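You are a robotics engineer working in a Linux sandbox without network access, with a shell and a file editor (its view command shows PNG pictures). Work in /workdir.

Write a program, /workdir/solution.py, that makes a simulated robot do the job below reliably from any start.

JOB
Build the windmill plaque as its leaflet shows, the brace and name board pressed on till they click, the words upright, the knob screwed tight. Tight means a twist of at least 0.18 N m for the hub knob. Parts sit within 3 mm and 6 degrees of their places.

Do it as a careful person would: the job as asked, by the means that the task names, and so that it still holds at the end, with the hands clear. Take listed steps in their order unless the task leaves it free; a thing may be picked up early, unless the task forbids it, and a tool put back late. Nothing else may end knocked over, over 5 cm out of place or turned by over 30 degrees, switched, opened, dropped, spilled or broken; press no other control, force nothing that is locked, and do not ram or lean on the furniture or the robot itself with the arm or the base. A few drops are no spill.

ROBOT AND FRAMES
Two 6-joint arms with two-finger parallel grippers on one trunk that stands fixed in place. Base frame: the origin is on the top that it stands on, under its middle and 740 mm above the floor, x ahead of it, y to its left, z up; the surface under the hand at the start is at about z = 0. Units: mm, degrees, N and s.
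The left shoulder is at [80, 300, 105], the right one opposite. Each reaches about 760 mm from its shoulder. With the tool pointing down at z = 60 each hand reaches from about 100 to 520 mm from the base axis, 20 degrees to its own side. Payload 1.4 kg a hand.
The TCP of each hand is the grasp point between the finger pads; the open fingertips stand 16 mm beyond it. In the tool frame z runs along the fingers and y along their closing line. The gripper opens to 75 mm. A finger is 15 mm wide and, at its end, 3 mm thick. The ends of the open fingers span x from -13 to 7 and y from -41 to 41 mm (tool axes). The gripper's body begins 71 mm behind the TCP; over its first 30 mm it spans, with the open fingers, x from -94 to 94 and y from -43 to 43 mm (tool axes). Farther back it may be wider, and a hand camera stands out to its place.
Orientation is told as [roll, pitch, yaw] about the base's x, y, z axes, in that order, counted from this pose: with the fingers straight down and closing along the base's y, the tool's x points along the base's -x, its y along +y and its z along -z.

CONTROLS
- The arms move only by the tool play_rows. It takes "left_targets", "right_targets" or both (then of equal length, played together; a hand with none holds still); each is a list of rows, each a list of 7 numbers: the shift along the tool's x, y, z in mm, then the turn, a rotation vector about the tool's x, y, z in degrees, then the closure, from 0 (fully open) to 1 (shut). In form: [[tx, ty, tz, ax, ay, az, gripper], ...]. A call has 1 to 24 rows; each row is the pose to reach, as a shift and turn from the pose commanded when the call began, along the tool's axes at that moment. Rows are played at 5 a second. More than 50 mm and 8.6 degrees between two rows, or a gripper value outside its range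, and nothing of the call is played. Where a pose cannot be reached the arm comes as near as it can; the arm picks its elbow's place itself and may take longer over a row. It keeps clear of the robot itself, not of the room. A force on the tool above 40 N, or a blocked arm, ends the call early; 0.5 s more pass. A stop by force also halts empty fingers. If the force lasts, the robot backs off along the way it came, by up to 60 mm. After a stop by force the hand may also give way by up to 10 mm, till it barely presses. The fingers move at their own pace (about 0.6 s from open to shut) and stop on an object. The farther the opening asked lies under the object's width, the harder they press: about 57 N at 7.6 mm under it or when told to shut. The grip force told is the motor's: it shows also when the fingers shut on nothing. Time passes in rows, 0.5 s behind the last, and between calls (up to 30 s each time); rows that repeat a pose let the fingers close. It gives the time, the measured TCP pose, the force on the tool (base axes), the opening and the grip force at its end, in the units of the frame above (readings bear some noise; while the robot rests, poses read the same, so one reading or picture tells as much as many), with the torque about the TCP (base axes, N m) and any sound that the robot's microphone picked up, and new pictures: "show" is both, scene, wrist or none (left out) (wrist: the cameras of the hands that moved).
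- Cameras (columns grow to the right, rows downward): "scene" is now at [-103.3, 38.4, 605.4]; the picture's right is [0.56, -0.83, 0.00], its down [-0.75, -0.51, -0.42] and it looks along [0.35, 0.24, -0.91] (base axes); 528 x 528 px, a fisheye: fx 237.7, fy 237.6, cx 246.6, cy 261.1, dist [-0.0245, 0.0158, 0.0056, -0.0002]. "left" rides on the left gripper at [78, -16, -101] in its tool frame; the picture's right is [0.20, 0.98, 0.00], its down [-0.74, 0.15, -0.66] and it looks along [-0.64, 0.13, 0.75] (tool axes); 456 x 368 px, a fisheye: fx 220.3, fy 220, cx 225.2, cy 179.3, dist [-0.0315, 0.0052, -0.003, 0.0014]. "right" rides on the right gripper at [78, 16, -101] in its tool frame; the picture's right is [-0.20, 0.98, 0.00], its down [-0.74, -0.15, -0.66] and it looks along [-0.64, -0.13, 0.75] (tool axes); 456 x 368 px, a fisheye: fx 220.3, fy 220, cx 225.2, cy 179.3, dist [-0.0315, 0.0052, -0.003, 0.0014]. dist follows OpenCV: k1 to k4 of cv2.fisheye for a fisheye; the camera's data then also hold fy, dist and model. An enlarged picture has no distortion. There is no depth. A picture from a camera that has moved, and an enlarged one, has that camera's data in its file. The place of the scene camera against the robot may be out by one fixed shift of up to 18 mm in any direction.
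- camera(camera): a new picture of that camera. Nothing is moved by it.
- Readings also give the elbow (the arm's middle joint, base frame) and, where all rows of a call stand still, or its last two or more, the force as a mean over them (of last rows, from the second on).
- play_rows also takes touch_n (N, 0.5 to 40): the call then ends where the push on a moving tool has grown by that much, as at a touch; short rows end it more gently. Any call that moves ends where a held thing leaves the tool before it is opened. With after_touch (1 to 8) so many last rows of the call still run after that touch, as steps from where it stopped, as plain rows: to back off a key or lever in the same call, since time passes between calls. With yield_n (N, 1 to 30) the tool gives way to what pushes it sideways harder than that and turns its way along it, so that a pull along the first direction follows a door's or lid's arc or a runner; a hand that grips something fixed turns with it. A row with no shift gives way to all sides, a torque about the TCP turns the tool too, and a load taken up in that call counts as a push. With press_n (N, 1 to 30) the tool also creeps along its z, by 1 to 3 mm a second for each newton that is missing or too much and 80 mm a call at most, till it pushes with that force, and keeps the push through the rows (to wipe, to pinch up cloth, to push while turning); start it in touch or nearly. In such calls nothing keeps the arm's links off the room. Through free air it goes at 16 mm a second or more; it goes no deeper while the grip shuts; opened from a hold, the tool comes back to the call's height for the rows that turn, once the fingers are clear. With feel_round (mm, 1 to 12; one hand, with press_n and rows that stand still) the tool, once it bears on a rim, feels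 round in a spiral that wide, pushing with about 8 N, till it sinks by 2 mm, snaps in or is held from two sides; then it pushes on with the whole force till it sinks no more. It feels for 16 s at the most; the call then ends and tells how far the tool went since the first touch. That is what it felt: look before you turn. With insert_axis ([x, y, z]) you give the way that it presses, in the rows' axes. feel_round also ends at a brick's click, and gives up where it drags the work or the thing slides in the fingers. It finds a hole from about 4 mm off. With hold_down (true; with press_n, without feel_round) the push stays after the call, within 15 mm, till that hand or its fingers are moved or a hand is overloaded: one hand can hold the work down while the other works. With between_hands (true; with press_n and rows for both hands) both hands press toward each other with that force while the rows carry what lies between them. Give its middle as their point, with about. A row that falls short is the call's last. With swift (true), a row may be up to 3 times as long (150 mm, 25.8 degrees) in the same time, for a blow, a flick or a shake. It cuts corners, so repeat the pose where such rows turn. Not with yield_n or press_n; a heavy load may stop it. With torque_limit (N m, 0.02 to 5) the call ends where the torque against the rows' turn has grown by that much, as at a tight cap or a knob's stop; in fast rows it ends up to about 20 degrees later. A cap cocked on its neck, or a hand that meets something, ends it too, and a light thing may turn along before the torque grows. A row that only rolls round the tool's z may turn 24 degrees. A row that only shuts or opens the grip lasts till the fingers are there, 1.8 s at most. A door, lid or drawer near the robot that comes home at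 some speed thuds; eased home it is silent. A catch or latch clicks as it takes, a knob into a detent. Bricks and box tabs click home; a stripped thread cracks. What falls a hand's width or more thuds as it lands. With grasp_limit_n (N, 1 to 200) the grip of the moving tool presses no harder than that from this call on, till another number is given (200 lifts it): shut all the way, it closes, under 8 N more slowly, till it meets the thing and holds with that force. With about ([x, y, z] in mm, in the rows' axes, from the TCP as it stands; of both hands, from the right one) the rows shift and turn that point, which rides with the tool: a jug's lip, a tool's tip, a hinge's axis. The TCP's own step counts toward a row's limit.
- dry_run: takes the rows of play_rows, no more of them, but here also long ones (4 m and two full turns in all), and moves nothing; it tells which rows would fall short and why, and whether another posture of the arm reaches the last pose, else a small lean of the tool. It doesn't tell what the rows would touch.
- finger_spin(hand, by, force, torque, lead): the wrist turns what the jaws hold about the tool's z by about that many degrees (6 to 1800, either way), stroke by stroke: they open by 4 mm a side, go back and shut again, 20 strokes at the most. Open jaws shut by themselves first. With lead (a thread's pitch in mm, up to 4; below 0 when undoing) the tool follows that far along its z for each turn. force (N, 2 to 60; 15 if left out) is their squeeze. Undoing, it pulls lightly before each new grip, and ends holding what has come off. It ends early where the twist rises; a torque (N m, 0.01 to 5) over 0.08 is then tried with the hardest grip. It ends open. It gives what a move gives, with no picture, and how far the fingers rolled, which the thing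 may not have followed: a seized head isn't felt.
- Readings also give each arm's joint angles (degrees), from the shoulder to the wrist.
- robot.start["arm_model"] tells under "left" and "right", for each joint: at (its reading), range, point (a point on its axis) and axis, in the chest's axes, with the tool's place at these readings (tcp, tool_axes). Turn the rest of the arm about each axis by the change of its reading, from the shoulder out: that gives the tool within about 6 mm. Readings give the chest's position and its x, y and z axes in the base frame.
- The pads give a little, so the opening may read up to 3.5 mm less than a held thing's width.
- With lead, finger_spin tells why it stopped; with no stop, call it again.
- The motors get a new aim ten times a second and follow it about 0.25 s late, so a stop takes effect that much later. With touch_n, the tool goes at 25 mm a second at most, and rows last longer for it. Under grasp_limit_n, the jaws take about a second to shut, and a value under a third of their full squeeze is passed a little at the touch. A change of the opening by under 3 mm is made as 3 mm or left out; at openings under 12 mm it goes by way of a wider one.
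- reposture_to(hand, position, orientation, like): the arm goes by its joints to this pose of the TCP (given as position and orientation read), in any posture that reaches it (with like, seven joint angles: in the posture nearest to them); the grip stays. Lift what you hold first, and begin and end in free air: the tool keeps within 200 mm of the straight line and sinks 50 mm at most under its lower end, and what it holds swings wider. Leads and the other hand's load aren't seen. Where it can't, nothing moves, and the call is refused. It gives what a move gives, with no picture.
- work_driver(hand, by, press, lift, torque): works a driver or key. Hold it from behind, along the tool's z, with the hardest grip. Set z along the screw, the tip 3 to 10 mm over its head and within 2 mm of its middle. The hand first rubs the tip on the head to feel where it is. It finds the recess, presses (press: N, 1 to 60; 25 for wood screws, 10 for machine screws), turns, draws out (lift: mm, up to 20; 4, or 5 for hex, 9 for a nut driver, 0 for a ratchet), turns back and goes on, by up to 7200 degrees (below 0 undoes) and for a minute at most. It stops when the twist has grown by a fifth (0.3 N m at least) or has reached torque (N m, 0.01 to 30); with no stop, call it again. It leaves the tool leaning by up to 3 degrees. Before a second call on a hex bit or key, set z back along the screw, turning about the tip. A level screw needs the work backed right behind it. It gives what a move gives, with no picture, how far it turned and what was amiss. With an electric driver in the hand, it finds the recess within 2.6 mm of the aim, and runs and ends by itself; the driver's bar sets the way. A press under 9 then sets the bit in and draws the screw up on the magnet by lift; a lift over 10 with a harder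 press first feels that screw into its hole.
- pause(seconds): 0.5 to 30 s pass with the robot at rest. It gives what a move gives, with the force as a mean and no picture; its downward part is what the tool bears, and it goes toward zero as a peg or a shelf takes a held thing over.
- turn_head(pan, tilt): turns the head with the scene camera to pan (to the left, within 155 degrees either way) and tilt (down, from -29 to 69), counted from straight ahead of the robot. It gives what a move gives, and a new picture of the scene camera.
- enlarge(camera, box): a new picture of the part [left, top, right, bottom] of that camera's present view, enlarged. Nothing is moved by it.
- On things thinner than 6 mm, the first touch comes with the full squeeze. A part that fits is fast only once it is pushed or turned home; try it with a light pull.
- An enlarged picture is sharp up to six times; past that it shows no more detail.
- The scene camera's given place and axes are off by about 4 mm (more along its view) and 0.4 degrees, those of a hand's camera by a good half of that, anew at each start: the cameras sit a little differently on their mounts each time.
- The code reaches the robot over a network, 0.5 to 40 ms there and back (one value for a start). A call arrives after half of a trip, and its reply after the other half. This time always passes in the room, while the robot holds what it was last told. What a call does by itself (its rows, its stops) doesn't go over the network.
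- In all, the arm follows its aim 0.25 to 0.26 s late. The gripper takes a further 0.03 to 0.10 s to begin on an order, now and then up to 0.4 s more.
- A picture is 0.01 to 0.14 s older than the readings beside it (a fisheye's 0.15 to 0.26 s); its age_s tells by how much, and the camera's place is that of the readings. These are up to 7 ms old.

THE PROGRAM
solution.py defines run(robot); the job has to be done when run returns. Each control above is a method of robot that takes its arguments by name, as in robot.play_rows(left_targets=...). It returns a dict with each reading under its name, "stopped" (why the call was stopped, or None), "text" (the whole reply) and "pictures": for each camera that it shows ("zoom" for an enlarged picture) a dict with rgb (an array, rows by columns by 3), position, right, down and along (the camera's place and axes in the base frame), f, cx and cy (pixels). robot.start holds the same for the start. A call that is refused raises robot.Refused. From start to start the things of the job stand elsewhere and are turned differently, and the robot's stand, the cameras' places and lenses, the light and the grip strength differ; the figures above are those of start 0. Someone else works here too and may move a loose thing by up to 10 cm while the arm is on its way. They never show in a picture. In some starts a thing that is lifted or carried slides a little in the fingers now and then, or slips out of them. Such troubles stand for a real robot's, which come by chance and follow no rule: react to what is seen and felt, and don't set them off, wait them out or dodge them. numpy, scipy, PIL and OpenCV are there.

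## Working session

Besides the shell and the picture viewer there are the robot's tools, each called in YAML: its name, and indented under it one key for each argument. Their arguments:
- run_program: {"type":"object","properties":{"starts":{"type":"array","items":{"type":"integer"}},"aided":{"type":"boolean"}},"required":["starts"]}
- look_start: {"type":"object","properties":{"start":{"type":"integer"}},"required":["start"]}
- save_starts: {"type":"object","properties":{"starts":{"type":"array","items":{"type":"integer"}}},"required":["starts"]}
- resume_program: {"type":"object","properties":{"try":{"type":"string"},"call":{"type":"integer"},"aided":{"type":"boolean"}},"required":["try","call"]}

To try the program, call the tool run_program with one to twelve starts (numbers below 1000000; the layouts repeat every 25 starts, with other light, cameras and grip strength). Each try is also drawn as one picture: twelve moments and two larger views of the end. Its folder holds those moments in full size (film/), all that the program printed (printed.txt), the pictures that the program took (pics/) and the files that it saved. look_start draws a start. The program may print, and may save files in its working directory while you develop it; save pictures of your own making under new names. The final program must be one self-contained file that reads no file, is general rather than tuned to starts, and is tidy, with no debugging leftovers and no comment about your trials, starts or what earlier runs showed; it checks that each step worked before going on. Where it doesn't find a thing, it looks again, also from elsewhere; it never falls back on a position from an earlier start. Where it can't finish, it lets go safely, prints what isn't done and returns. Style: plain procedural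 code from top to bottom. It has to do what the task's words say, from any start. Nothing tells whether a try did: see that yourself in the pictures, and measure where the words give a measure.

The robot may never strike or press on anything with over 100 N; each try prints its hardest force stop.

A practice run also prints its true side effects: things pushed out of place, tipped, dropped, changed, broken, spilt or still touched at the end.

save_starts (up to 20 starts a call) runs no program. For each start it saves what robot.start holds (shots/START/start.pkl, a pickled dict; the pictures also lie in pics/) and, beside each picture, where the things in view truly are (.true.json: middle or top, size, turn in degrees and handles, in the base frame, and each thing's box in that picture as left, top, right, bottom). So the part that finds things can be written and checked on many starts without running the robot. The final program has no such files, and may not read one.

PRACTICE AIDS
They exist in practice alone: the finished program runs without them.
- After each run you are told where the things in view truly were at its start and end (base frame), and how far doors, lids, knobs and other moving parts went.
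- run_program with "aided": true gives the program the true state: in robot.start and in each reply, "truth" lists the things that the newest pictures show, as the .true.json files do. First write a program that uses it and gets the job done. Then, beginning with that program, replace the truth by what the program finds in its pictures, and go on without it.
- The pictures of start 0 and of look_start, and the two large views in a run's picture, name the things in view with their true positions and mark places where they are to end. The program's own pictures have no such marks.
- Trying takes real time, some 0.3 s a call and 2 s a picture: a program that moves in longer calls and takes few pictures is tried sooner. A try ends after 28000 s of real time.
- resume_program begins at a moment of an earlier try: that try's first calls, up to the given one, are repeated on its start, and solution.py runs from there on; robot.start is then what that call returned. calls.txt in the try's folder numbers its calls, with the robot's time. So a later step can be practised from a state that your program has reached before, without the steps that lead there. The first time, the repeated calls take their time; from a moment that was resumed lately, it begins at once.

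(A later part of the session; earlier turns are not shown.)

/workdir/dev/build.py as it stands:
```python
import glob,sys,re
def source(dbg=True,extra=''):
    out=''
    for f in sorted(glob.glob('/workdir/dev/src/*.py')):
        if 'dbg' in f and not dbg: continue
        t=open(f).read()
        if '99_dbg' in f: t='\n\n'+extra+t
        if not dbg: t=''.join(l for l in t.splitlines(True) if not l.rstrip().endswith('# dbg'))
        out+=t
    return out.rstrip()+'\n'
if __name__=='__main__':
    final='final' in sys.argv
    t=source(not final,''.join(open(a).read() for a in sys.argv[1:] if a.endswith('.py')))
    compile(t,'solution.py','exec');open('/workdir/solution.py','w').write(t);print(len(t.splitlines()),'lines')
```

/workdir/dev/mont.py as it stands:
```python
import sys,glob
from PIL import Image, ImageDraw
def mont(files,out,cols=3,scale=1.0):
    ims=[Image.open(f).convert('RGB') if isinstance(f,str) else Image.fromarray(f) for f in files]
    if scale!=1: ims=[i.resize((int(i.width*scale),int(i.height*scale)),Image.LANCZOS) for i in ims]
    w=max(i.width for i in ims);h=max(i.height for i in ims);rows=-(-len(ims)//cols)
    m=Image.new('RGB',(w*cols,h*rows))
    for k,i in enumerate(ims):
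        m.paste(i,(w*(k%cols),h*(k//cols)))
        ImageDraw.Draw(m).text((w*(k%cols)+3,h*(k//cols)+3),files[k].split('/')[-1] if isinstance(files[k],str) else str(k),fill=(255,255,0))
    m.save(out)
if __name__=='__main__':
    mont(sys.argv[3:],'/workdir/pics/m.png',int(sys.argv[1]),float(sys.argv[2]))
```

run_program:
  starts: [8,10,11,12,13,15]

```text
start 8: the program ran to its end; ended at 1190 s after 1041 calls; force stops 0; side effects: none; picture: runs/034_start8/film.png
truly, at the start (base frame, mm): pallet plaque middle [293.0, 224.0, 52.0], turned -90.0 degrees; tower leg middle [383.0, 425.0, 15.0], turned -1.0 degrees; tower leg middle [383.0, 379.0, 15.0], turned 1.0 degrees; slotted wheel middle [437.0, 619.0, 17.0], turned -142.0 degrees; red windmill sail middle [19.0, 96.0, 10.0], turned -16.0 degrees; silver windmill sail middle [427.0, -24.0, 19.0], turned 89.0 degrees; red windmill sail middle [128.0, -121.0, 17.0], turned 179.0 degrees; silver windmill sail middle [260.0, 24.0, 19.0], turned -89.0 degrees; red windmill sail middle [175.0, -212.0, 17.0], turned -14.0 degrees; silver windmill sail middle [311.0, -151.0, 19.0], turned -25.0 degrees; red windmill sail middle [346.0, 24.0, 19.0], turned -95.0 degrees; silver windmill sail middle [446.0, -159.0, 19.0], turned -85.0 degrees; white hub cover middle [4.0, 505.0, 6.0], turned -95.0 degrees; tower brace middle [258.0, 419.0, 15.0], turned -86.0 degrees; red name board middle [210.0, 609.0, 15.0], turned 59.0 degrees; green project board middle [303.0, 224.0, 5.0], turned -90.0 degrees
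truly, at the end (base frame, mm): pallet plaque middle [294.0, 225.0, 52.0], turned -90.0 degrees; tower leg middle [226.0, 194.0, 31.0], turned 16.0 degrees; tower leg middle [226.0, 256.0, 31.0], turned -15.0 degrees; slotted wheel middle [334.0, 224.0, 63.0], turned 180.0 degrees; red windmill sail middle [333.0, 165.0, 69.0], turned -90.0 degrees; silver windmill sail middle [291.0, 266.0, 69.0], turned 137.0 degrees; red windmill sail middle [274.0, 226.0, 70.0], turned 178.0 degrees; silver windmill sail middle [376.0, 182.0, 69.0], turned -44.0 degrees; red windmill sail middle [333.0, 284.0, 69.0], turned 91.0 degrees; silver windmill sail middle [375.0, 267.0, 69.0], turned 46.0 degrees; red windmill sail middle [393.0, 223.0, 69.0], turned -2.0 degrees; silver windmill sail middle [291.0, 182.0, 69.0], turned -135.0 degrees; white hub cover middle [334.0, 224.0, 77.0], turned -161.0 degrees; tower brace middle [216.0, 224.0, 43.0], turned 90.0 degrees; red name board middle [168.0, 224.0, 43.0], turned -90.0 degrees; hub knob middle [334.0, 225.0, 97.0], turned 123.0 degrees

start 10: the program ran to its end; ended at 228 s after 173 calls; force stops 0; side effects: none; picture: runs/034_start10/film.png
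truly, at the start (base frame, mm): pallet plaque middle [359.0, 193.0, 52.0], turned 91.0 degrees; tower leg middle [409.0, 380.0, 15.0], turned -179.0 degrees; tower leg middle [430.0, 335.0, 15.0], turned 1.0 degrees; slotted wheel middle [483.0, 507.0, 17.0], turned 5.0 degrees; red windmill sail middle [94.0, 69.0, 10.0], turned -90.0 degrees; silver windmill sail middle [479.0, -20.0, 19.0], turned -85.0 degrees; red windmill sail middle [218.0, -203.0, 19.0], turned -126.0 degrees; silver windmill sail middle [307.0, -20.0, 19.0], turned -89.0 degrees; red windmill sail middle [307.0, -150.0, 19.0], turned -91.0 degrees; silver windmill sail middle [409.0, -225.0, 19.0], turned 110.0 degrees; red windmill sail middle [393.0, -20.0, 19.0], turned -95.0 degrees; silver windmill sail middle [515.0, -194.0, 19.0], turned -101.0 degrees; white hub cover middle [202.0, 359.0, 15.0], turned 9.0 degrees; tower brace middle [305.0, 375.0, 15.0], turned -86.0 degrees; red name board middle [290.0, 520.0, 15.0], turned -93.0 degrees; hub knob middle [165.0, 488.0, 19.0], turned -107.0 degrees
truly, at the end (base frame, mm): pallet plaque middle [359.0, 193.0, 52.0], turned 91.0 degrees; tower leg middle [427.0, 225.0, 31.0], turned -164.0 degrees; tower leg middle [430.0, 335.0, 15.0], turned 1.0 degrees; slotted wheel middle [483.0, 507.0, 17.0], turned 5.0 degrees; red windmill sail middle [94.0, 69.0, 10.0], turned -90.0 degrees; silver windmill sail middle [479.0, -20.0, 19.0], turned -85.0 degrees; red windmill sail middle [218.0, -203.0, 19.0], turned -126.0 degrees; silver windmill sail middle [307.0, -20.0, 19.0], turned -89.0 degrees; red windmill sail middle [307.0, -150.0, 19.0], turned -91.0 degrees; silver windmill sail middle [409.0, -225.0, 19.0], turned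 110.0 degrees; red windmill sail middle [393.0, -20.0, 19.0], turned -95.0 degrees; silver windmill sail middle [515.0, -194.0, 19.0], turned -101.0 degrees; white hub cover middle [202.0, 359.0, 15.0], turned 9.0 degrees; tower brace middle [305.0, 375.0, 15.0], turned -86.0 degrees; red name board middle [290.0, 520.0, 15.0], turned -93.0 degrees; green project board middle [350.0, 180.0, 5.0], turned -90.0 degrees
Not mounted: leg, brace, name board, wheel, red sail, red sail, red sail, red sail, silver sail, silver sail, silver sail, silver sail, cover, knob (no hand gets at the leg).

start 11: the program ran to its end; ended at 1134 s after 906 calls; force stops 0; side effects: windmill vane is still touched; picture: runs/034_start11/film.png
truly, at the start (base frame, mm): pallet plaque middle [333.0, 171.0, 52.0], turned -90.0 degrees; tower leg middle [437.0, 423.0, 15.0], turned -15.0 degrees; tower leg middle [445.0, 353.0, 15.0], turned -176.0 degrees; slotted wheel middle [432.0, 587.0, 17.0], turned 50.0 degrees; red windmill sail middle [146.0, -2.0, 11.0], turned 47.0 degrees; silver windmill sail middle [473.0, -28.0, 19.0], turned -85.0 degrees; red windmill sail middle [231.0, -230.0, 19.0], turned 60.0 degrees; silver windmill sail middle [301.0, -29.0, 19.0], turned -89.0 degrees; red windmill sail middle [371.0, -257.0, 19.0], turned -17.0 degrees; silver windmill sail middle [386.0, -159.0, 19.0], turned -93.0 degrees; red windmill sail middle [386.0, -29.0, 19.0], turned -95.0 degrees; silver windmill sail middle [499.0, -144.0, 19.0], turned 63.0 degrees; white hub cover middle [223.0, 388.0, 15.0], turned -130.0 degrees; tower brace middle [298.0, 366.0, 15.0], turned -86.0 degrees; red name board middle [61.0, 493.0, 6.0], turned -112.0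 degrees; hub knob middle [234.0, 486.0, 24.0], turned 161.0 degrees
truly, at the end (base frame, mm): pallet plaque middle [333.0, 171.0, 52.0], turned -90.0 degrees; tower leg middle [264.0, 202.0, 31.0], turned -15.0 degrees; tower leg middle [265.0, 139.0, 31.0], turned 15.0 degrees; slotted wheel middle [373.0, 170.0, 63.0], turned 0.0 degrees; red windmill sail middle [313.0, 173.0, 69.0], turned 177.0 degrees; silver windmill sail middle [473.0, -28.0, 19.0], turned -85.0 degrees; red windmill sail middle [363.0, 240.0, 129.0], turned 85.0 degrees; silver windmill sail middle [301.0, -29.0, 19.0], turned -89.0 degrees; red windmill sail middle [371.0, 230.0, 70.0], turned 92.0 degrees; silver windmill sail middle [386.0, -159.0, 19.0], turned -93.0 degrees; red windmill sail middle [371.0, 111.0, 70.0], turned -92.0 degrees; silver windmill sail middle [499.0, -144.0, 19.0], turned 63.0 degrees; white hub cover middle [223.0, 388.0, 15.0], turned -130.0 degrees; tower brace middle [255.0, 171.0, 43.0], turned -90.0 degrees; red name board middle [207.0, 170.0, 43.0], turned -90.0 degrees; green project board middle [343.0, 171.0, 5.0], turned -90.0 degrees
Not mounted: red sail, red sail, silver sail, silver sail, silver sail, silver sail, cover, knob (there is no room to put the red sail down).
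The left hand is not drawn back (there is no room to put the red sail down).

start 12: the program ran to its end; ended at 2956 s after 1762 calls; force stops 0; side effects: none; picture: runs/034_start12/film.png
truly, at the start (base frame, mm): pallet plaque middle [334.0, -111.0, 52.0], turned -89.0 degrees; tower leg middle [422.0, 91.0, 15.0], turned 0.0 degrees; tower leg middle [422.0, 45.0, 15.0], turned 2.0 degrees; slotted wheel middle [402.0, 275.0, 17.0], turned 103.0 degrees; red windmill sail middle [215.0, -321.0, 19.0], turned -125.0 degrees; silver windmill sail middle [475.0, -310.0, 19.0], turned -84.0 degrees; red windmill sail middle [373.0, -419.0, 19.0], turned 175.0 degrees; silver windmill sail middle [303.0, -312.0, 19.0], turned -88.0 degrees; red windmill sail middle [296.0, -516.0, 19.0], turned 99.0 degrees; silver windmill sail middle [402.0, -534.0, 19.0], turned -71.0 degrees; red windmill sail middle [388.0, -311.0, 19.0], turned -94.0 degrees; silver windmill sail middle [512.0, -489.0, 19.0], turned -26.0 degrees; white hub cover middle [230.0, 163.0, 15.0], turned -68.0 degrees; tower brace middle [297.0, 83.0, 15.0], turned -85.0 degrees; red name board middle [213.0, 275.0, 15.0], turned -134.0 degrees; hub knob middle [156.0, 178.0, 19.0], turned 159.0 degrees
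truly, at the end (base frame, mm): pallet plaque middle [334.0, -111.0, 52.0], turned -89.0 degrees; tower leg middle [266.0, -80.0, 31.0], turned -14.0 degrees; tower leg middle [266.0, -143.0, 31.0], turned 16.0 degrees; slotted wheel middle [374.0, -111.0, 63.0], turned 2.0 degrees; red windmill sail middle [375.0, -171.0, 69.0], turned -89.0 degrees; silver windmill sail middle [330.0, -71.0, 69.0], turned 137.0 degrees; red windmill sail middle [315.0, -114.0, 69.0], turned -177.0 degrees; silver windmill sail middle [331.0, -158.0, 71.0], turned -133.0 degrees; red windmill sail middle [433.0, -109.0, 69.0], turned 2.0 degrees; silver windmill sail middle [418.0, -150.0, 69.0], turned -41.0 degrees; red windmill sail middle [372.0, -52.0, 69.0], turned 92.0 degrees; silver windmill sail middle [414.0, -68.0, 69.0], turned 46.0 degrees; white hub cover middle [374.0, -111.0, 81.0], turned -65.0 degrees; tower brace middle [256.0, -112.0, 43.0], turned -89.0 degrees; red name board middle [208.0, -113.0, 43.0], turned -89.0 degrees; hub knob middle [156.0, 178.0, 19.0], turned 159.0 degrees
Not mounted: cover, knob (no cover is to be found).

start 13: the program ran to its end; ended at 603 s after 636 calls; force stops 0; side effects: windmill vane is still touched; picture: runs/034_start13/film.png
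truly, at the start (base frame, mm): pallet plaque middle [343.0, -22.0, 52.0], turned -90.0 degrees; tower leg middle [434.0, 179.0, 15.0], turned -1.0 degrees; tower leg middle [434.0, 133.0, 15.0], turned 1.0 degrees; slotted wheel middle [424.0, 324.0, 17.0], turned -3.0 degrees; red windmill sail middle [167.0, -266.0, 15.0], turned -168.0 degrees; silver windmill sail middle [482.0, -223.0, 19.0], turned -85.0 degrees; red windmill sail middle [199.0, -403.0, 19.0], turned -9.0 degrees; silver windmill sail middle [310.0, -222.0, 19.0], turned -89.0 degrees; red windmill sail middle [310.0, -352.0, 19.0], turned -91.0 degrees; silver windmill sail middle [417.0, -335.0, 19.0], turned -129.0 degrees; red windmill sail middle [396.0, -222.0, 19.0], turned -95.0 degrees; silver windmill sail middle [532.0, -414.0, 17.0], turned 156.0 degrees; white hub cover middle [86.0, 147.0, 6.0], turned -160.0 degrees; tower brace middle [309.0, 173.0, 15.0], turned -86.0 degrees; red name board middle [252.0, 368.0, 15.0], turned -93.0 degrees; hub knob middle [193.0, 339.0, 24.0], turned -140.0 degrees
truly, at the end (base frame, mm): pallet plaque middle [344.0, -22.0, 52.0], turned -90.0 degrees; tower leg middle [277.0, 10.0, 31.0], turned -15.0 degrees; tower leg middle [276.0, -53.0, 31.0], turned 15.0 degrees; slotted wheel middle [384.0, -22.0, 63.0], turned -90.0 degrees; red windmill sail middle [167.0, -266.0, 15.0], turned -168.0 degrees; silver windmill sail middle [482.0, -223.0, 19.0], turned -85.0 degrees; red windmill sail middle [325.0, -21.0, 69.0], turned 179.0 degrees; silver windmill sail middle [310.0, -222.0, 19.0], turned -89.0 degrees; red windmill sail middle [328.0, -26.0, 127.0], turned 180.0 degrees; silver windmill sail middle [417.0, -335.0, 19.0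], turned -129.0 degrees; red windmill sail middle [383.0, -81.0, 69.0], turned -92.0 degrees; silver windmill sail middle [532.0, -414.0, 17.0], turned 156.0 degrees; white hub cover middle [86.0, 147.0, 6.0], turned -160.0 degrees; tower brace middle [266.0, -22.0, 43.0], turned -90.0 degrees; red name board middle [218.0, -22.0, 43.0], turned -90.0 degrees; hub knob middle [193.0, 339.0, 24.0], turned -140.0 degrees
Not mounted: red sail, red sail, red sail, silver sail, silver sail, silver sail, silver sail, cover, knob (there is no room to put the red sail down).
The right hand is not drawn back (there is no room to put the red sail down).

start 15: the program ran to its end; ended at 1698 s after 947 calls; force stops 0; side effects: none; picture: runs/034_start15/film.png
truly, at the start (base frame, mm): pallet plaque middle [340.0, -120.0, 52.0], turned -90.0 degrees; tower leg middle [430.0, 81.0, 15.0], turned -1.0 degrees; tower leg middle [426.0, 126.0, 15.0], turned -170.0 degrees; slotted wheel middle [446.0, 292.0, 17.0], turned 3.0 degrees; red windmill sail middle [174.0, -334.0, 16.0], turned -88.0 degrees; silver windmill sail middle [479.0, -320.0, 19.0], turned -85.0 degrees; red windmill sail middle [184.0, -501.0, 19.0], turned 60.0 degrees; silver windmill sail middle [307.0, -320.0, 19.0], turned -89.0 degrees; red windmill sail middle [307.0, -450.0, 19.0], turned -91.0 degrees; silver windmill sail middle [393.0, -450.0, 19.0], turned -93.0 degrees; red windmill sail middle [393.0, -320.0, 19.0], turned -95.0 degrees; silver windmill sail middle [521.0, -508.0, 19.0], turned -148.0 degrees; white hub cover middle [122.0, 134.0, 6.0], turned -75.0 degrees; tower brace middle [305.0, 75.0, 15.0], turned -86.0 degrees; red name board middle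 [260.0, 294.0, 15.0], turned 100.0 degrees; hub knob middle [100.0, 18.0, 15.0], turned 155.0 degrees
truly, at the end (base frame, mm): pallet plaque middle [340.0, -120.0, 52.0], turned -90.0 degrees; tower leg middle [273.0, -89.0, 31.0], turned -15.0 degrees; tower leg middle [273.0, -152.0, 31.0], turned 15.0 degrees; slotted wheel middle [380.0, -120.0, 63.0], turned -90.0 degrees; red windmill sail middle [174.0, -334.0, 16.0], turned -88.0 degrees; silver windmill sail middle [479.0, -320.0, 19.0], turned -85.0 degrees; red windmill sail middle [380.0, -180.0, 69.0], turned -90.0 degrees; silver windmill sail middle [307.0, -320.0, 19.0], turned -89.0 degrees; red windmill sail middle [439.0, -121.0, 69.0], turned 0.0 degrees; silver windmill sail middle [393.0, -450.0, 19.0], turned -93.0 degrees; red windmill sail middle [380.0, -61.0, 70.0], turned 90.0 degrees; silver windmill sail middle [521.0, -508.0, 19.0], turned -148.0 degrees; white hub cover middle [122.0, 134.0, 6.0], turned -75.0 degrees; tower brace middle [262.0, -120.0, 43.0], turned -90.0 degrees; red name board middle [214.0, -120.0, 43.0], turned -90.0 degrees; hub knob middle [100.0, 18.0, 15.0], turned 155.0 degrees
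Not mounted: red sail, silver sail, silver sail, silver sail, silver sail, cover, knob (no hand gets at the red sail).
```

```bash
cd /workdir && wc -l dev/src/* && ls runs | tail -20 && cat dev/lg && cat dev/env.py
```

```text
    23 dev/src/00_head.py
    74 dev/src/05_dbg.py
    67 dev/src/10_pose.py
   123 dev/src/20_solids.py
   110 dev/src/25_kit.py
   150 dev/src/30_cam.py
   160 dev/src/35_fit.py
   150 dev/src/40_arm.py
   154 dev/src/50_look.py
   196 dev/src/55_find.py
   219 dev/src/60_move.py
   210 dev/src/65_plan.py
   308 dev/src/70_hand.py
   391 dev/src/80_task.py
    12 dev/src/99_dbg.py
  2347 total
028_start1
029_start1
029_start2
029_start5
029_start7
030_start0
030_start14
030_start3
030_start4
030_start6
030_start9
031_start9
032_start4
033_start6
034_start10
034_start11
034_start12
034_start13
034_start15
034_start8
#!/bin/bash
# lg RUN FROM TO [pattern]
python3 - "$@" <<'P'
import sys,re
r,a,b=sys.argv[1],int(sys.argv[2]),int(sys.argv[3]);pat=sys.argv[4] if len(sys.argv)>4 else None
for l in open(f'/workdir/runs/{r}/log.txt'):
    m=re.match(r'\[(\d+)\] (.*)',l)
    if not m or not a<=int(m[1])<=b: continue
    if (re.search(pat,m[2]) if pat else not re.match('guess|fitted|lag |register|route|camera',m[2])):
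        print(re.sub(r'np\.\w+\(([^)]*)\)',r'\1',re.sub(r' +',' ',l.rstrip())).replace('[ ','[')[:210])
P
import sys,pickle,time,glob,os,copy
sys.path.insert(0,'/workdir/dev')
import build
open('/tmp/devsol.py','w').write(build.source())
exec(compile(build.source(),'/tmp/devsol.py','exec'))
from mont import mont
np.set_printoptions(suppress=True,precision=2,linewidth=170)
def overlay(pic,items,up=1,blockers=(),gam=1):
    im=cv2.resize(np.clip(255*(pic['rgb']/255)**gam,0,255).astype(np.uint8),None,fx=up,fy=up,interpolation=cv2.INTER_CUBIC)
    for it in items:
        body,pose=(it['body'],it['pose']) if isinstance(it,dict) else it[:2]
        o=outline(pic,body,pose,blockers,spacing=3/up)
        for u,v in (o['pixels']+.5)*up-.5: im[min(int(round(v)),im.shape[0]-1),min(int(round(u)),im.shape[1]-1)]=(255,255,0) if not(isinstance(it,dict) and it.get('rides')) else (0,255,255)
    return im
def paintpic(pic):
    p=pic['paints'];im=np.zeros(pic['rgb'].shape)+[200,160,90]
    for k,c in dict(green=[0,140,0],red=[255,0,0],black=[0,0,0],white=[255,255,255]).items(): im+=p[k][...,None]*(np.array(c)-[200,160,90])
    return np.clip(im,0,255).astype(np.uint8)
def repic(p,gains=None):
    q={k:p[k] for k in('focal','centre','dist','pose')};q['rgb']=p['rgb'].astype(np.float32);q['paints']=paints(q['rgb'],np.ones(3) if gains is None else gains);return q
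```

```bash
cd /workdir && cat dev/src/80_task.py
```

```text
# ---------------------------------------------------------------- building

# How far above its seat each kind first meets what it goes on.
LEAD = {"leg": PEG_TOP, "brace": PEG_TOP - BAR_HEIGHT, "name board": PEG_TOP - BAR_HEIGHT,
        "wheel": SCREW_TOP - HUB_TOP, "red sail": 10.0, "silver sail": 10.0, "cover": 23.0, "knob": 12.5}
POST_HEIGHT = 16.0
# The knob's thread: its length and its pitch, the turn that starts it, and the twist (N m) that it is tightened with.
THREAD, PITCH, FIRST_STROKE, TWIST = 6.5, 1.0, -80.0, 0.35
MOVES_PER_PART = 26


def leg_seat(side):
    way = UPPER_PEG - LOWER_PEG
    yaw = side * math.degrees(math.atan2(way[1], way[0]))
    return shift(LOWER_PEG[0], side * LOWER_PEG[1]) @ turn(z=yaw) @ shift(-LEG_HOLES[0])


def sail_seat(angle):
    return shift(HUB_X, 0, HUB_TOP + WHEEL_DISC) @ turn(z=angle) @ shift(SAIL_RADIUS)


# The leaflet's steps: the kind, and for each part of it the seats that it may take, in the plaque's axes.
STEPS = [("leg", [[leg_seat(1)], [leg_seat(-1)]]),
         ("brace", [[shift(UPPER_PEG[0], 0, BAR_HEIGHT) @ turn(z=yaw) for yaw in (90, -90)]]),
         ("name board", [[shift(LOWER_PEG[0], 0, BAR_HEIGHT) @ turn(z=-90)]]),
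         ("wheel", [[shift(HUB_X, 0, HUB_TOP) @ turn(z=yaw) for yaw in range(0, 360, 90)]]),
         ("red sail", [[sail_seat(angle)] for angle in range(0, 360, 90)]),
         ("silver sail", [[sail_seat(angle)] for angle in range(45, 360, 90)]),
         ("cover", [[shift(HUB_X, 0, 47.0) @ turn(z=yaw) for yaw in range(0, 360, 60)]]),
         ("knob", [[shift(HUB_X, 0, 57.5) @ turn(z=yaw) for yaw in range(0, 360, 60)]])]
FOCUS = {"leg": [[-75, 0, 0], [0, 0, 0]], "brace": [[-45, 0, 0], [45, 0, 0]], "name board": [[-65, 0, 0], [65, 0, 0]],
         "wheel": [[-30, -30, 0], [30, 30, 0], [30, -30, 0], [-30, 30, 0]],
         "red sail": [[-80, 0, 0], [45, 0, 0]], "silver sail": [[-80, 0, 0], [45, 0, 0]],
         "cover": [[-30, -30, 0], [30, 30, 0], [30, -30, 0], [-30, 30, 0]], "knob": [[0, 0, -20], [0, 0, 30]]}


def seat_pose(cell, kind, seat):
    """Where a seat is; those of the sails go with the wheel, which has some play on its post."""
    pose = cell["plaque"]["pose"]
    if "sail" in kind:
        wheel = mounted(cell, "wheel")
        pose = wheel["pose"] @ inv(wheel["seat"])
    return pose @ seat


def refit_mounted(cell, shot, part, doubt):
    """Fits a mounted part anew; gives how far it is off its seat."""
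    trial = {**part, "spread": doubt}
    fit({**shot, "spread": FIXED}, [trial], [cell["plaque"], *(other for other in cell["mounted"] if other is not part)], [trial])
    if sure(trial):
        part.update(pose=trial["pose"], sits=inv(cell["plaque"]["pose"]) @ trial["pose"])
    part.update(seen=trial["seen"], match=trial["match"])
    return gap(seat_pose(cell, part["kind"], part["seat"]), part["pose"])


def sight(cell, hand, seat):
    """Looks at the load and its seat; gives the tool's pose at which the load is home."""
    arm, kind = cell["arms"][hand], cell["arms"][hand]["load"]
    check_held(cell, hand)
    poses = tool_now(cell, hand) @ arm["grip"], seat_pose(cell, kind, seat)
    shot = look(cell, hand, np.vstack([carry(pose, FOCUS[kind]) for pose in poses]))
    see_load(cell, hand, shot)
    for wheel in cell["mounted"] if "sail" in kind else ():
        if wheel["kind"] == "wheel":
            wheel["pose"] = cell["plaque"]["pose"] @ wheel["seat"] @ turn(z=heading(inv(wheel["seat"]) @ wheel["sits"]))
            off = refit_mounted(cell, shot, wheel, spread(0.6, 0.6, 0.5, 0.1, 0.1, 0.8))
            note("wheel", off, wheel["seen"], wheel["match"])  # dbg
    note("off seat", gap(seat_pose(cell, kind, seat), shot["pose"] @ inv(arm["mount"]) @ arm["grip"]))  # dbg
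    return seat_pose(cell, kind, seat) @ inv(arm["grip"])


def load_off(cell, hand, home):
    """How far the load is from where it is with the tool at home."""
    grip = cell["arms"][hand]["grip"]
    return (tool_now(cell, hand) @ grip - home @ grip)[:3, 3]


def lower(cell, hand, home, start, end):
    """Lowers the load step by step between two heights over its seat, and stops where it bears on something."""
    for height in np.linspace(start, end, math.ceil((start - end) / 6) + 1)[1:]:
        reply = glide(cell, hand, shift(z=height) @ home, 3.0, 0.0)
        note("down", height, load_off(cell, hand, home), reply[hand + "_force"], cell["heard"])  # dbg
        if reply["stopped"] or load_off(cell, hand, home)[2] > height + 6:
            return


def stir_in(cell, hand, home, entry):
    """Sinks the load onto the tops of its pegs in spirals, so that it slides on; tells whether it has."""
    arm = cell["arms"][hand]
    for top in (entry, entry - 2):
        poses = []
        for i, (x, y) in enumerate(np.resize(circle(1.0, sides=6), (20, 2))):
            radius = 3.0 - 0.12 * i
            poses.append(nudged(home, np.array([radius * x, radius * y, top - 0.1 * i, 0, 0, math.sin(0.9 * i)])))
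        if play(cell, hand, [told_for(arm, pose) for pose in poses], 0.0)["stopped"]:
            return False
    glide(cell, hand, shift(z=entry - 5) @ home, 0.5, 0.0)
    note("stirred", load_off(cell, hand, home), cell["reading"][hand + "_force"])  # dbg
    return load_off(cell, hand, home)[2] < entry - 2.8


def feel_for_seat(cell, hand, seat, home, entry, depth=0.0):
    """Tries the likeliest places, one after the other, till the load sinks onto its seat.

    A picture tells least along the line of sight, so the tries spread that way first.
    """
    ray = unit(home[:3, 3] - (home @ cell["arms"][hand]["mount"])[:3, 3])[:2]
    places = np.mgrid[-6:6.1:0.5, -6:6.1:0.5].reshape(2, -1).T
    doubt = np.linalg.inv(0.7 * np.eye(2) + 3 * np.outer(ray, ray))
    chances = (1 + ((places @ doubt) * places).sum(axis=1) / 4) ** -3.0
    catches = expit((1.6 - cdist(places, places)) / 0.3)
    for tries in range(12):
        glide(cell, hand, shift(z=entry + 5) @ home, 8.0)
        home = sight(cell, hand, seat)
        aimed = shift(*places[np.argmax(catches @ chances)]) @ home
        settle(cell, hand, shift(z=entry + 3) @ aimed, 0.9)
        place = load_off(cell, hand, home)[:2]
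        note("try", (aimed - home)[:2, 3], place)  # dbg
        if stir_in(cell, hand, aimed, entry):
            lower(cell, hand, aimed, entry - 5, depth - 3)
            home = sight(cell, hand, seat)
            if load_off(cell, hand, home)[2] < depth + min(3.5 + 0.3 * tries, entry / 2):
                return home
        chances *= 1 - 0.8 * catches[np.argmin(np.linalg.norm(places - place, axis=1))]
        glide(cell, hand, shift(z=entry + 5 - load_off(cell, hand, home)[2]) @ tool_now(cell, hand), 5.0, 0.0)
    raise Trouble(f"the {cell['arms'][hand]['load']} does not go onto its seat")


def press_home(cell, hand):
    """Presses the load down, a little harder each time, till it has clicked."""
    tool = tool_now(cell, hand)
    for depth in range(6, 25, 3):
        clicked = "snap" in cell["heard"]
        reply = glide(cell, hand, shift(z=-depth) @ tool, 3.0, 0.0)
        note("press", depth, load_off(cell, hand, tool), reply[hand + "_force"], cell["heard"])  # dbg
        if clicked or reply["stopped"]:
            break
    if "snap" not in cell["heard"]:
        raise Trouble(f"the {cell['arms'][hand]['load']} does not click")


def insert(cell, hand, seat):
    """Puts the load on its seat, lets go, and checks that it sits there."""
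    arm, kind = cell["arms"][hand], cell["arms"][hand]["load"]
    entry = LEAD[kind]
    travel(cell, hand, leaning_out(arm, shift(z=entry + 22) @ seat_pose(cell, kind, seat) @ inv(arm["grip"])))
    home = sight(cell, hand, seat)
    keep("insert", cell, hand, seat)  # dbg
    if kind == "wheel":
        settle(cell, hand, shift(z=entry + 4) @ home, 1.5)
        home, entry = sight(cell, hand, seat), POST_HEIGHT
        settle(cell, hand, shift(z=LEAD[kind] + 2) @ home)
        lower(cell, hand, home, LEAD[kind] + 2, LEAD[kind] - 10)
    cell["heard"] = ""
    depth = THREAD if kind == "knob" else 0.0
    feel_for_seat(cell, hand, seat, home, entry, depth)
    if kind in ("brace", "name board"):
        press_home(cell, hand)
    part = {**thing(kind, shift(z=depth) @ seat_pose(cell, kind, seat), FIXED), "seat": seat}
    part["sits"] = inv(cell["plaque"]["pose"]) @ part["pose"]
    cell["mounted"].append(part)
    arm["load"] = None
    if kind == "knob":
        swivel(cell, hand, shift(z=-2.5) @ part["pose"], arm["grip"], FIRST_STROKE)
    let_go(cell, hand, kind)
    shot = look(cell, hand, corners_of(part))
    keep("verify", cell, shot, part)  # dbg
    off = refit_mounted(cell, shot, part, spread(1.5, 1.5, 1.0, 2, 2, 2)) - [0, 0, depth, 0, 0, 0]
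    note("verify", kind, part["seen"], part["match"], off)  # dbg
    if "snap" not in cell["heard"] and not (sure(part) and np.abs(off / [2.5, 2.5, 2.5, 3.5, 3.5, 4.5]).max() < 1):
        cell["mounted"].pop()
        cell["loose"].append({**part, "merit": 0.0, "sharp": 0.0})
        raise Trouble(f"the {kind} does not sit right")


def mounted(cell, kind):
    return next(part for part in cell["mounted"] if part["kind"] == kind)


def swivel(cell, hand, pose, grip, angle, **options):
    """Turns the hand about a pose's axis, from where it is to this angle."""
    arm = cell["arms"][hand]
    start = heading(inv(pose) @ tool_now(cell, hand) @ grip)
    angles = np.linspace(start, angle, math.ceil(abs(angle - start) / 6) + 2)[1:]
    poses = [told_for(arm, pose @ turn(z=each) @ inv(grip)) for each in angles]
    return play(cell, hand, line(arm["aim"], poses[0], 10.0) + poses[1:] + poses[-1:], 0.0, **options)


def reach_round(cell, hand, part, grip):
    """Brings the opened fingers down around a part on the hub."""
    arm = cell["arms"][hand]
    cell["failed"][hand].append(part["pose"] @ inv(grip))
    set_fingers(cell, hand, HOLDS[part["kind"]][0] + GAPE)
    travel(cell, hand, over(arm, part["pose"] @ inv(grip)))
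    look(cell, hand)
    settle(cell, hand, over(arm, part["pose"] @ inv(grip), 25.0), 2.0)
    look(cell, hand)
    settle(cell, hand, part["pose"] @ inv(grip))


def tighten(cell):
    """Screws the knob down stroke by stroke, till it has twice stood the twist with its foot on the cover."""
    keep("tighten", cell)  # dbg
    knob = mounted(cell, "knob")
    hand, grip, stroke = turning_plan(cell, knob, range(-30, -151, -20))
    reach_round(cell, hand, knob, grip)
    stood = 0
    for _ in range(math.ceil(1.5 * THREAD / PITCH * 360 / -stroke)):
        shot = look(cell, hand, corners_of(knob))
        height = refit_mounted(cell, shot, knob, spread(0.3, 0.3, 1.0, 0.1, 0.1, 0.1))[2]
        knob["sits"] = shift(z=np.clip(height, 0.0, THREAD)) @ knob["seat"]
        set_plaque(cell, cell["plaque"]["pose"])
        settle(cell, hand, knob["pose"] @ inv(grip))
        set_fingers(cell, hand, 0.0)
        check_held(cell, hand, "knob")
        reply = swivel(cell, hand, shift(z=-1.5) @ knob["pose"], grip, stroke, torque_limit=TWIST)
        firm = "torque" in (reply["stopped"] or "") or reply[hand + "_wrist_torque"][2] > TWIST - 0.05
        stood = stood + 1 if firm and height < 2.5 else 0
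        note("stroke", height, knob["seen"], knob["match"], heading(inv(knob["pose"]) @ tool_now(cell, hand) @ grip), reply[hand + "_wrist_torque"], firm, cell["heard"])  # dbg
        if stood == 2:
            cell["tight"], cell["failed"] = True, {hand: [] for hand in HANDS}
            let_go(cell, hand, "knob")
            return
        set_fingers(cell, hand, HOLDS["knob"][0] + GAPE)
        swivel(cell, hand, knob["pose"], grip, 0.0)
    raise Trouble("the knob does not get tight")


def sails_turned(cell, hand):
    """How far the sails stand turned about the hub."""
    hub = cell["plaque"]["pose"] @ shift(HUB_X, 0, HUB_TOP + WHEEL_DISC)
    shot = look(cell, hand)
    keep("sails", cell, shot)  # dbg
    sails = thing("sails", hub, spread(0.4, 0.4, 0.3, 0.1, 0.1, 3.0), ALL_SAILS)
    fit({**shot, "spread": FIXED}, [sails], [mounted(cell, "cover"), mounted(cell, "knob")], [sails])
    note("sails", sails["seen"], sails["match"], gap(hub, sails["pose"]))  # dbg
    if not sure(sails, 0.4):
        raise Trouble("the sails are not to be seen")
    return heading(inv(cell["plaque"]["pose"]) @ sails["pose"])


def straighten(cell):
    """Tightening drags the wheel round within its play on the post; turning the cover back takes it along."""
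    keep("straighten", cell)  # dbg
    cover = mounted(cell, "cover")
    hand, grip, stroke = turning_plan(cell, cover, [20])
    reach_round(cell, hand, cover, grip)
    set_fingers(cell, hand, 0.0)
    check_held(cell, hand, "cover")
    angle = 0.0
    for _ in range(10):
        turned = sails_turned(cell, hand)
        if abs(turned) < 0.6 or abs(angle) >= stroke:
            break
        angle -= np.clip(turned, -3.0, 3.0)
        swivel(cell, hand, cover["pose"], grip, angle)
    cell["straight"] = True
    let_go(cell, hand, "cover")
    if abs(turned) > 2.5:
        print(f"The sails stand turned by {turned:.0f} degrees.")


def choose(cell, kind, seats):
    """The part to take next, the hand, the grip, and the seat or else the spot to take it to."""
    plans = []
    parts = [part for part in cell["loose"] if part["kind"] == kind]
    for part in parts:
        cost, hand, grip, seat = direct_plan(cell, part, seats)
        if kind == "knob" and on_a_step(cell, kind, part["pose"], 0.0):
            cost, hand = math.inf, None
        plans.append((cost - 6 * ("examined" in part) - 8 * ("relayed" in part), part, hand, grip, seat, None))
    for part in parts:
        if min(plan[0] for plan in plans) > 15:
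            cost, hand, grip, spot = relay_plan(cell, part, seats)
            plans.append((cost + 12 - 6 * ("examined" in part) + 20 * ("relayed" in part), part, hand, grip, None, spot))
    plan = min(plans, key=lambda plan: plan[0])
    note("plan", kind, [round(p[0], 1) for p in plans], plan[1]["pose"][:3, 3], plan[2], "relay" if plan[4] is None else "direct")  # dbg
    return plan[1:]


def reconsider(cell, kind):
    """Where no hand seems to get at any part of a kind: looks at them closely, and then for others."""
    parts = [part for part in cell["loose"] if part["kind"] == kind]
    for part in parts:
        if "examined" not in part and (hand := go_and_see(cell, part["pose"][:3, 3])):
            examine(cell, hand, part)
            return
    strike(cell, *parts)
    raise Trouble(f"no hand gets at the {kind}")


def advance(cell, kind, seats):
    """Takes one step towards filling one of the seats with a part of this kind."""
    keep("advance", cell)  # dbg
    for hand in HANDS:
        if abs(width_now(cell, hand) - HOLDS[kind][0] - GAPE) > 2:
            set_fingers(cell, hand, HOLDS[kind][0] + GAPE)
    hunt(cell, kind)
    part, hand, grip, seat, spot = choose(cell, kind, seats)
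    if hand is None:
        reconsider(cell, kind)
        return
    tool = part["pose"] @ inv(grip)
    cell["failed"][hand].append(tool)
    travel(cell, hand, over(cell["arms"][hand], tool))
    if "examined" not in part:
        examine(cell, hand, part)
    else:
        pick(cell, hand, part, grip)
        if seat is None:
            put_down(cell, hand, spot)
        else:
            insert(cell, hand, seat)
            cell["failed"] = {hand: [] for hand in HANDS}
            return
    cell["failed"][hand].pop()


def open_places(cell):
    """The kind and the seats of each place that is still to be filled, in the leaflet's order."""
    taken = [part["seat"] for part in cell["mounted"]]
    return [(kind, seats) for kind, places in STEPS for seats in places
            if not any(np.array_equal(seat, other) for seat in seats for other in taken)]


def new_cell(robot):
    cell = {"robot": robot, "reading": robot.start, "gains": {name: np.ones(3) for name in (*HANDS, "scene")},
            "mounted": [], "loose": [], "arms": {}, "unseen": {paint: 1.0 for paint in ("black", "red", "white")},
            "heard": "", "upset": False, "trouble": "no way was found", "permits": {},
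            "tight": False, "straight": False,
            "failed": {hand: [] for hand in HANDS}}
    for hand in HANDS:
        tool = told_tool(robot.start, hand)
        camera = picture(robot.start["pictures"][hand], cell["gains"][hand])["pose"]
        cell["arms"][hand] = {"hand": hand, "error": np.zeros(len(ERROR_SIZES)), "spread": np.diag(ERROR_SIZES ** 2),
                              "mount": inv(tool) @ camera, "mount spread": spread(2.5, 2.5, 2.5, 0.25, 0.25, 0.25),
                              "looked from": tool, "aim": tool, "closure": 0.0, "load": None, "resting": False,
                              "knows its way": False}
    return cell


def next_move(cell):
    """Does what comes next: clearing up after trouble, getting to know the table, or a step of the leaflet."""
    strangers = [hand for hand in HANDS if not cell["arms"][hand]["knows its way"]]
    if cell["upset"]:
        for hand in HANDS:
            recover(cell, hand)
        cell["upset"] = False
    elif "plaque" not in cell:
        survey(cell)
    elif strangers:
        get_bearings(cell, strangers[0])
    elif places := open_places(cell):
        advance(cell, places[0][0], [seat for kind, seats in places if kind == places[0][0] for seat in seats])
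    elif not cell["tight"]:
        tighten(cell)
    else:
        straighten(cell)


def tried(cell, step, *arguments):
    """Whether a step went through; if not, the hands have to clear up next."""
    try:
        step(cell, *arguments)
    except (Trouble, cell["robot"].Refused, np.linalg.LinAlgError) as trouble:
        note("TROUBLE", trouble)  # dbg
        cell["upset"], cell["trouble"] = True, str(trouble)
        return False
    return True


def clear_hand(cell, hand):
    recover(cell, hand)
    rest(cell, hand)


def run(robot):
    cell = new_cell(robot)
    moves = []
    while not cell["straight"] and moves.count(len(cell["mounted"])) < MOVES_PER_PART:
        moves.append(len(cell["mounted"]))
        tried(cell, next_move)
    if open_places(cell):
        print(f"Not mounted: {', '.join(kind for kind, _ in open_places(cell))} ({cell['trouble']}).")
    elif not cell["tight"]:
        print(f"The knob is not tight ({cell['trouble']}).")
    elif not cell["straight"]:
        print(f"The sails are not set straight ({cell['trouble']}).")
    for hand in HANDS:
        if not any(tried(cell, clear_hand, hand) for _ in range(3)):
            print(f"The {hand} hand is not drawn back ({cell['trouble']}).")
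```

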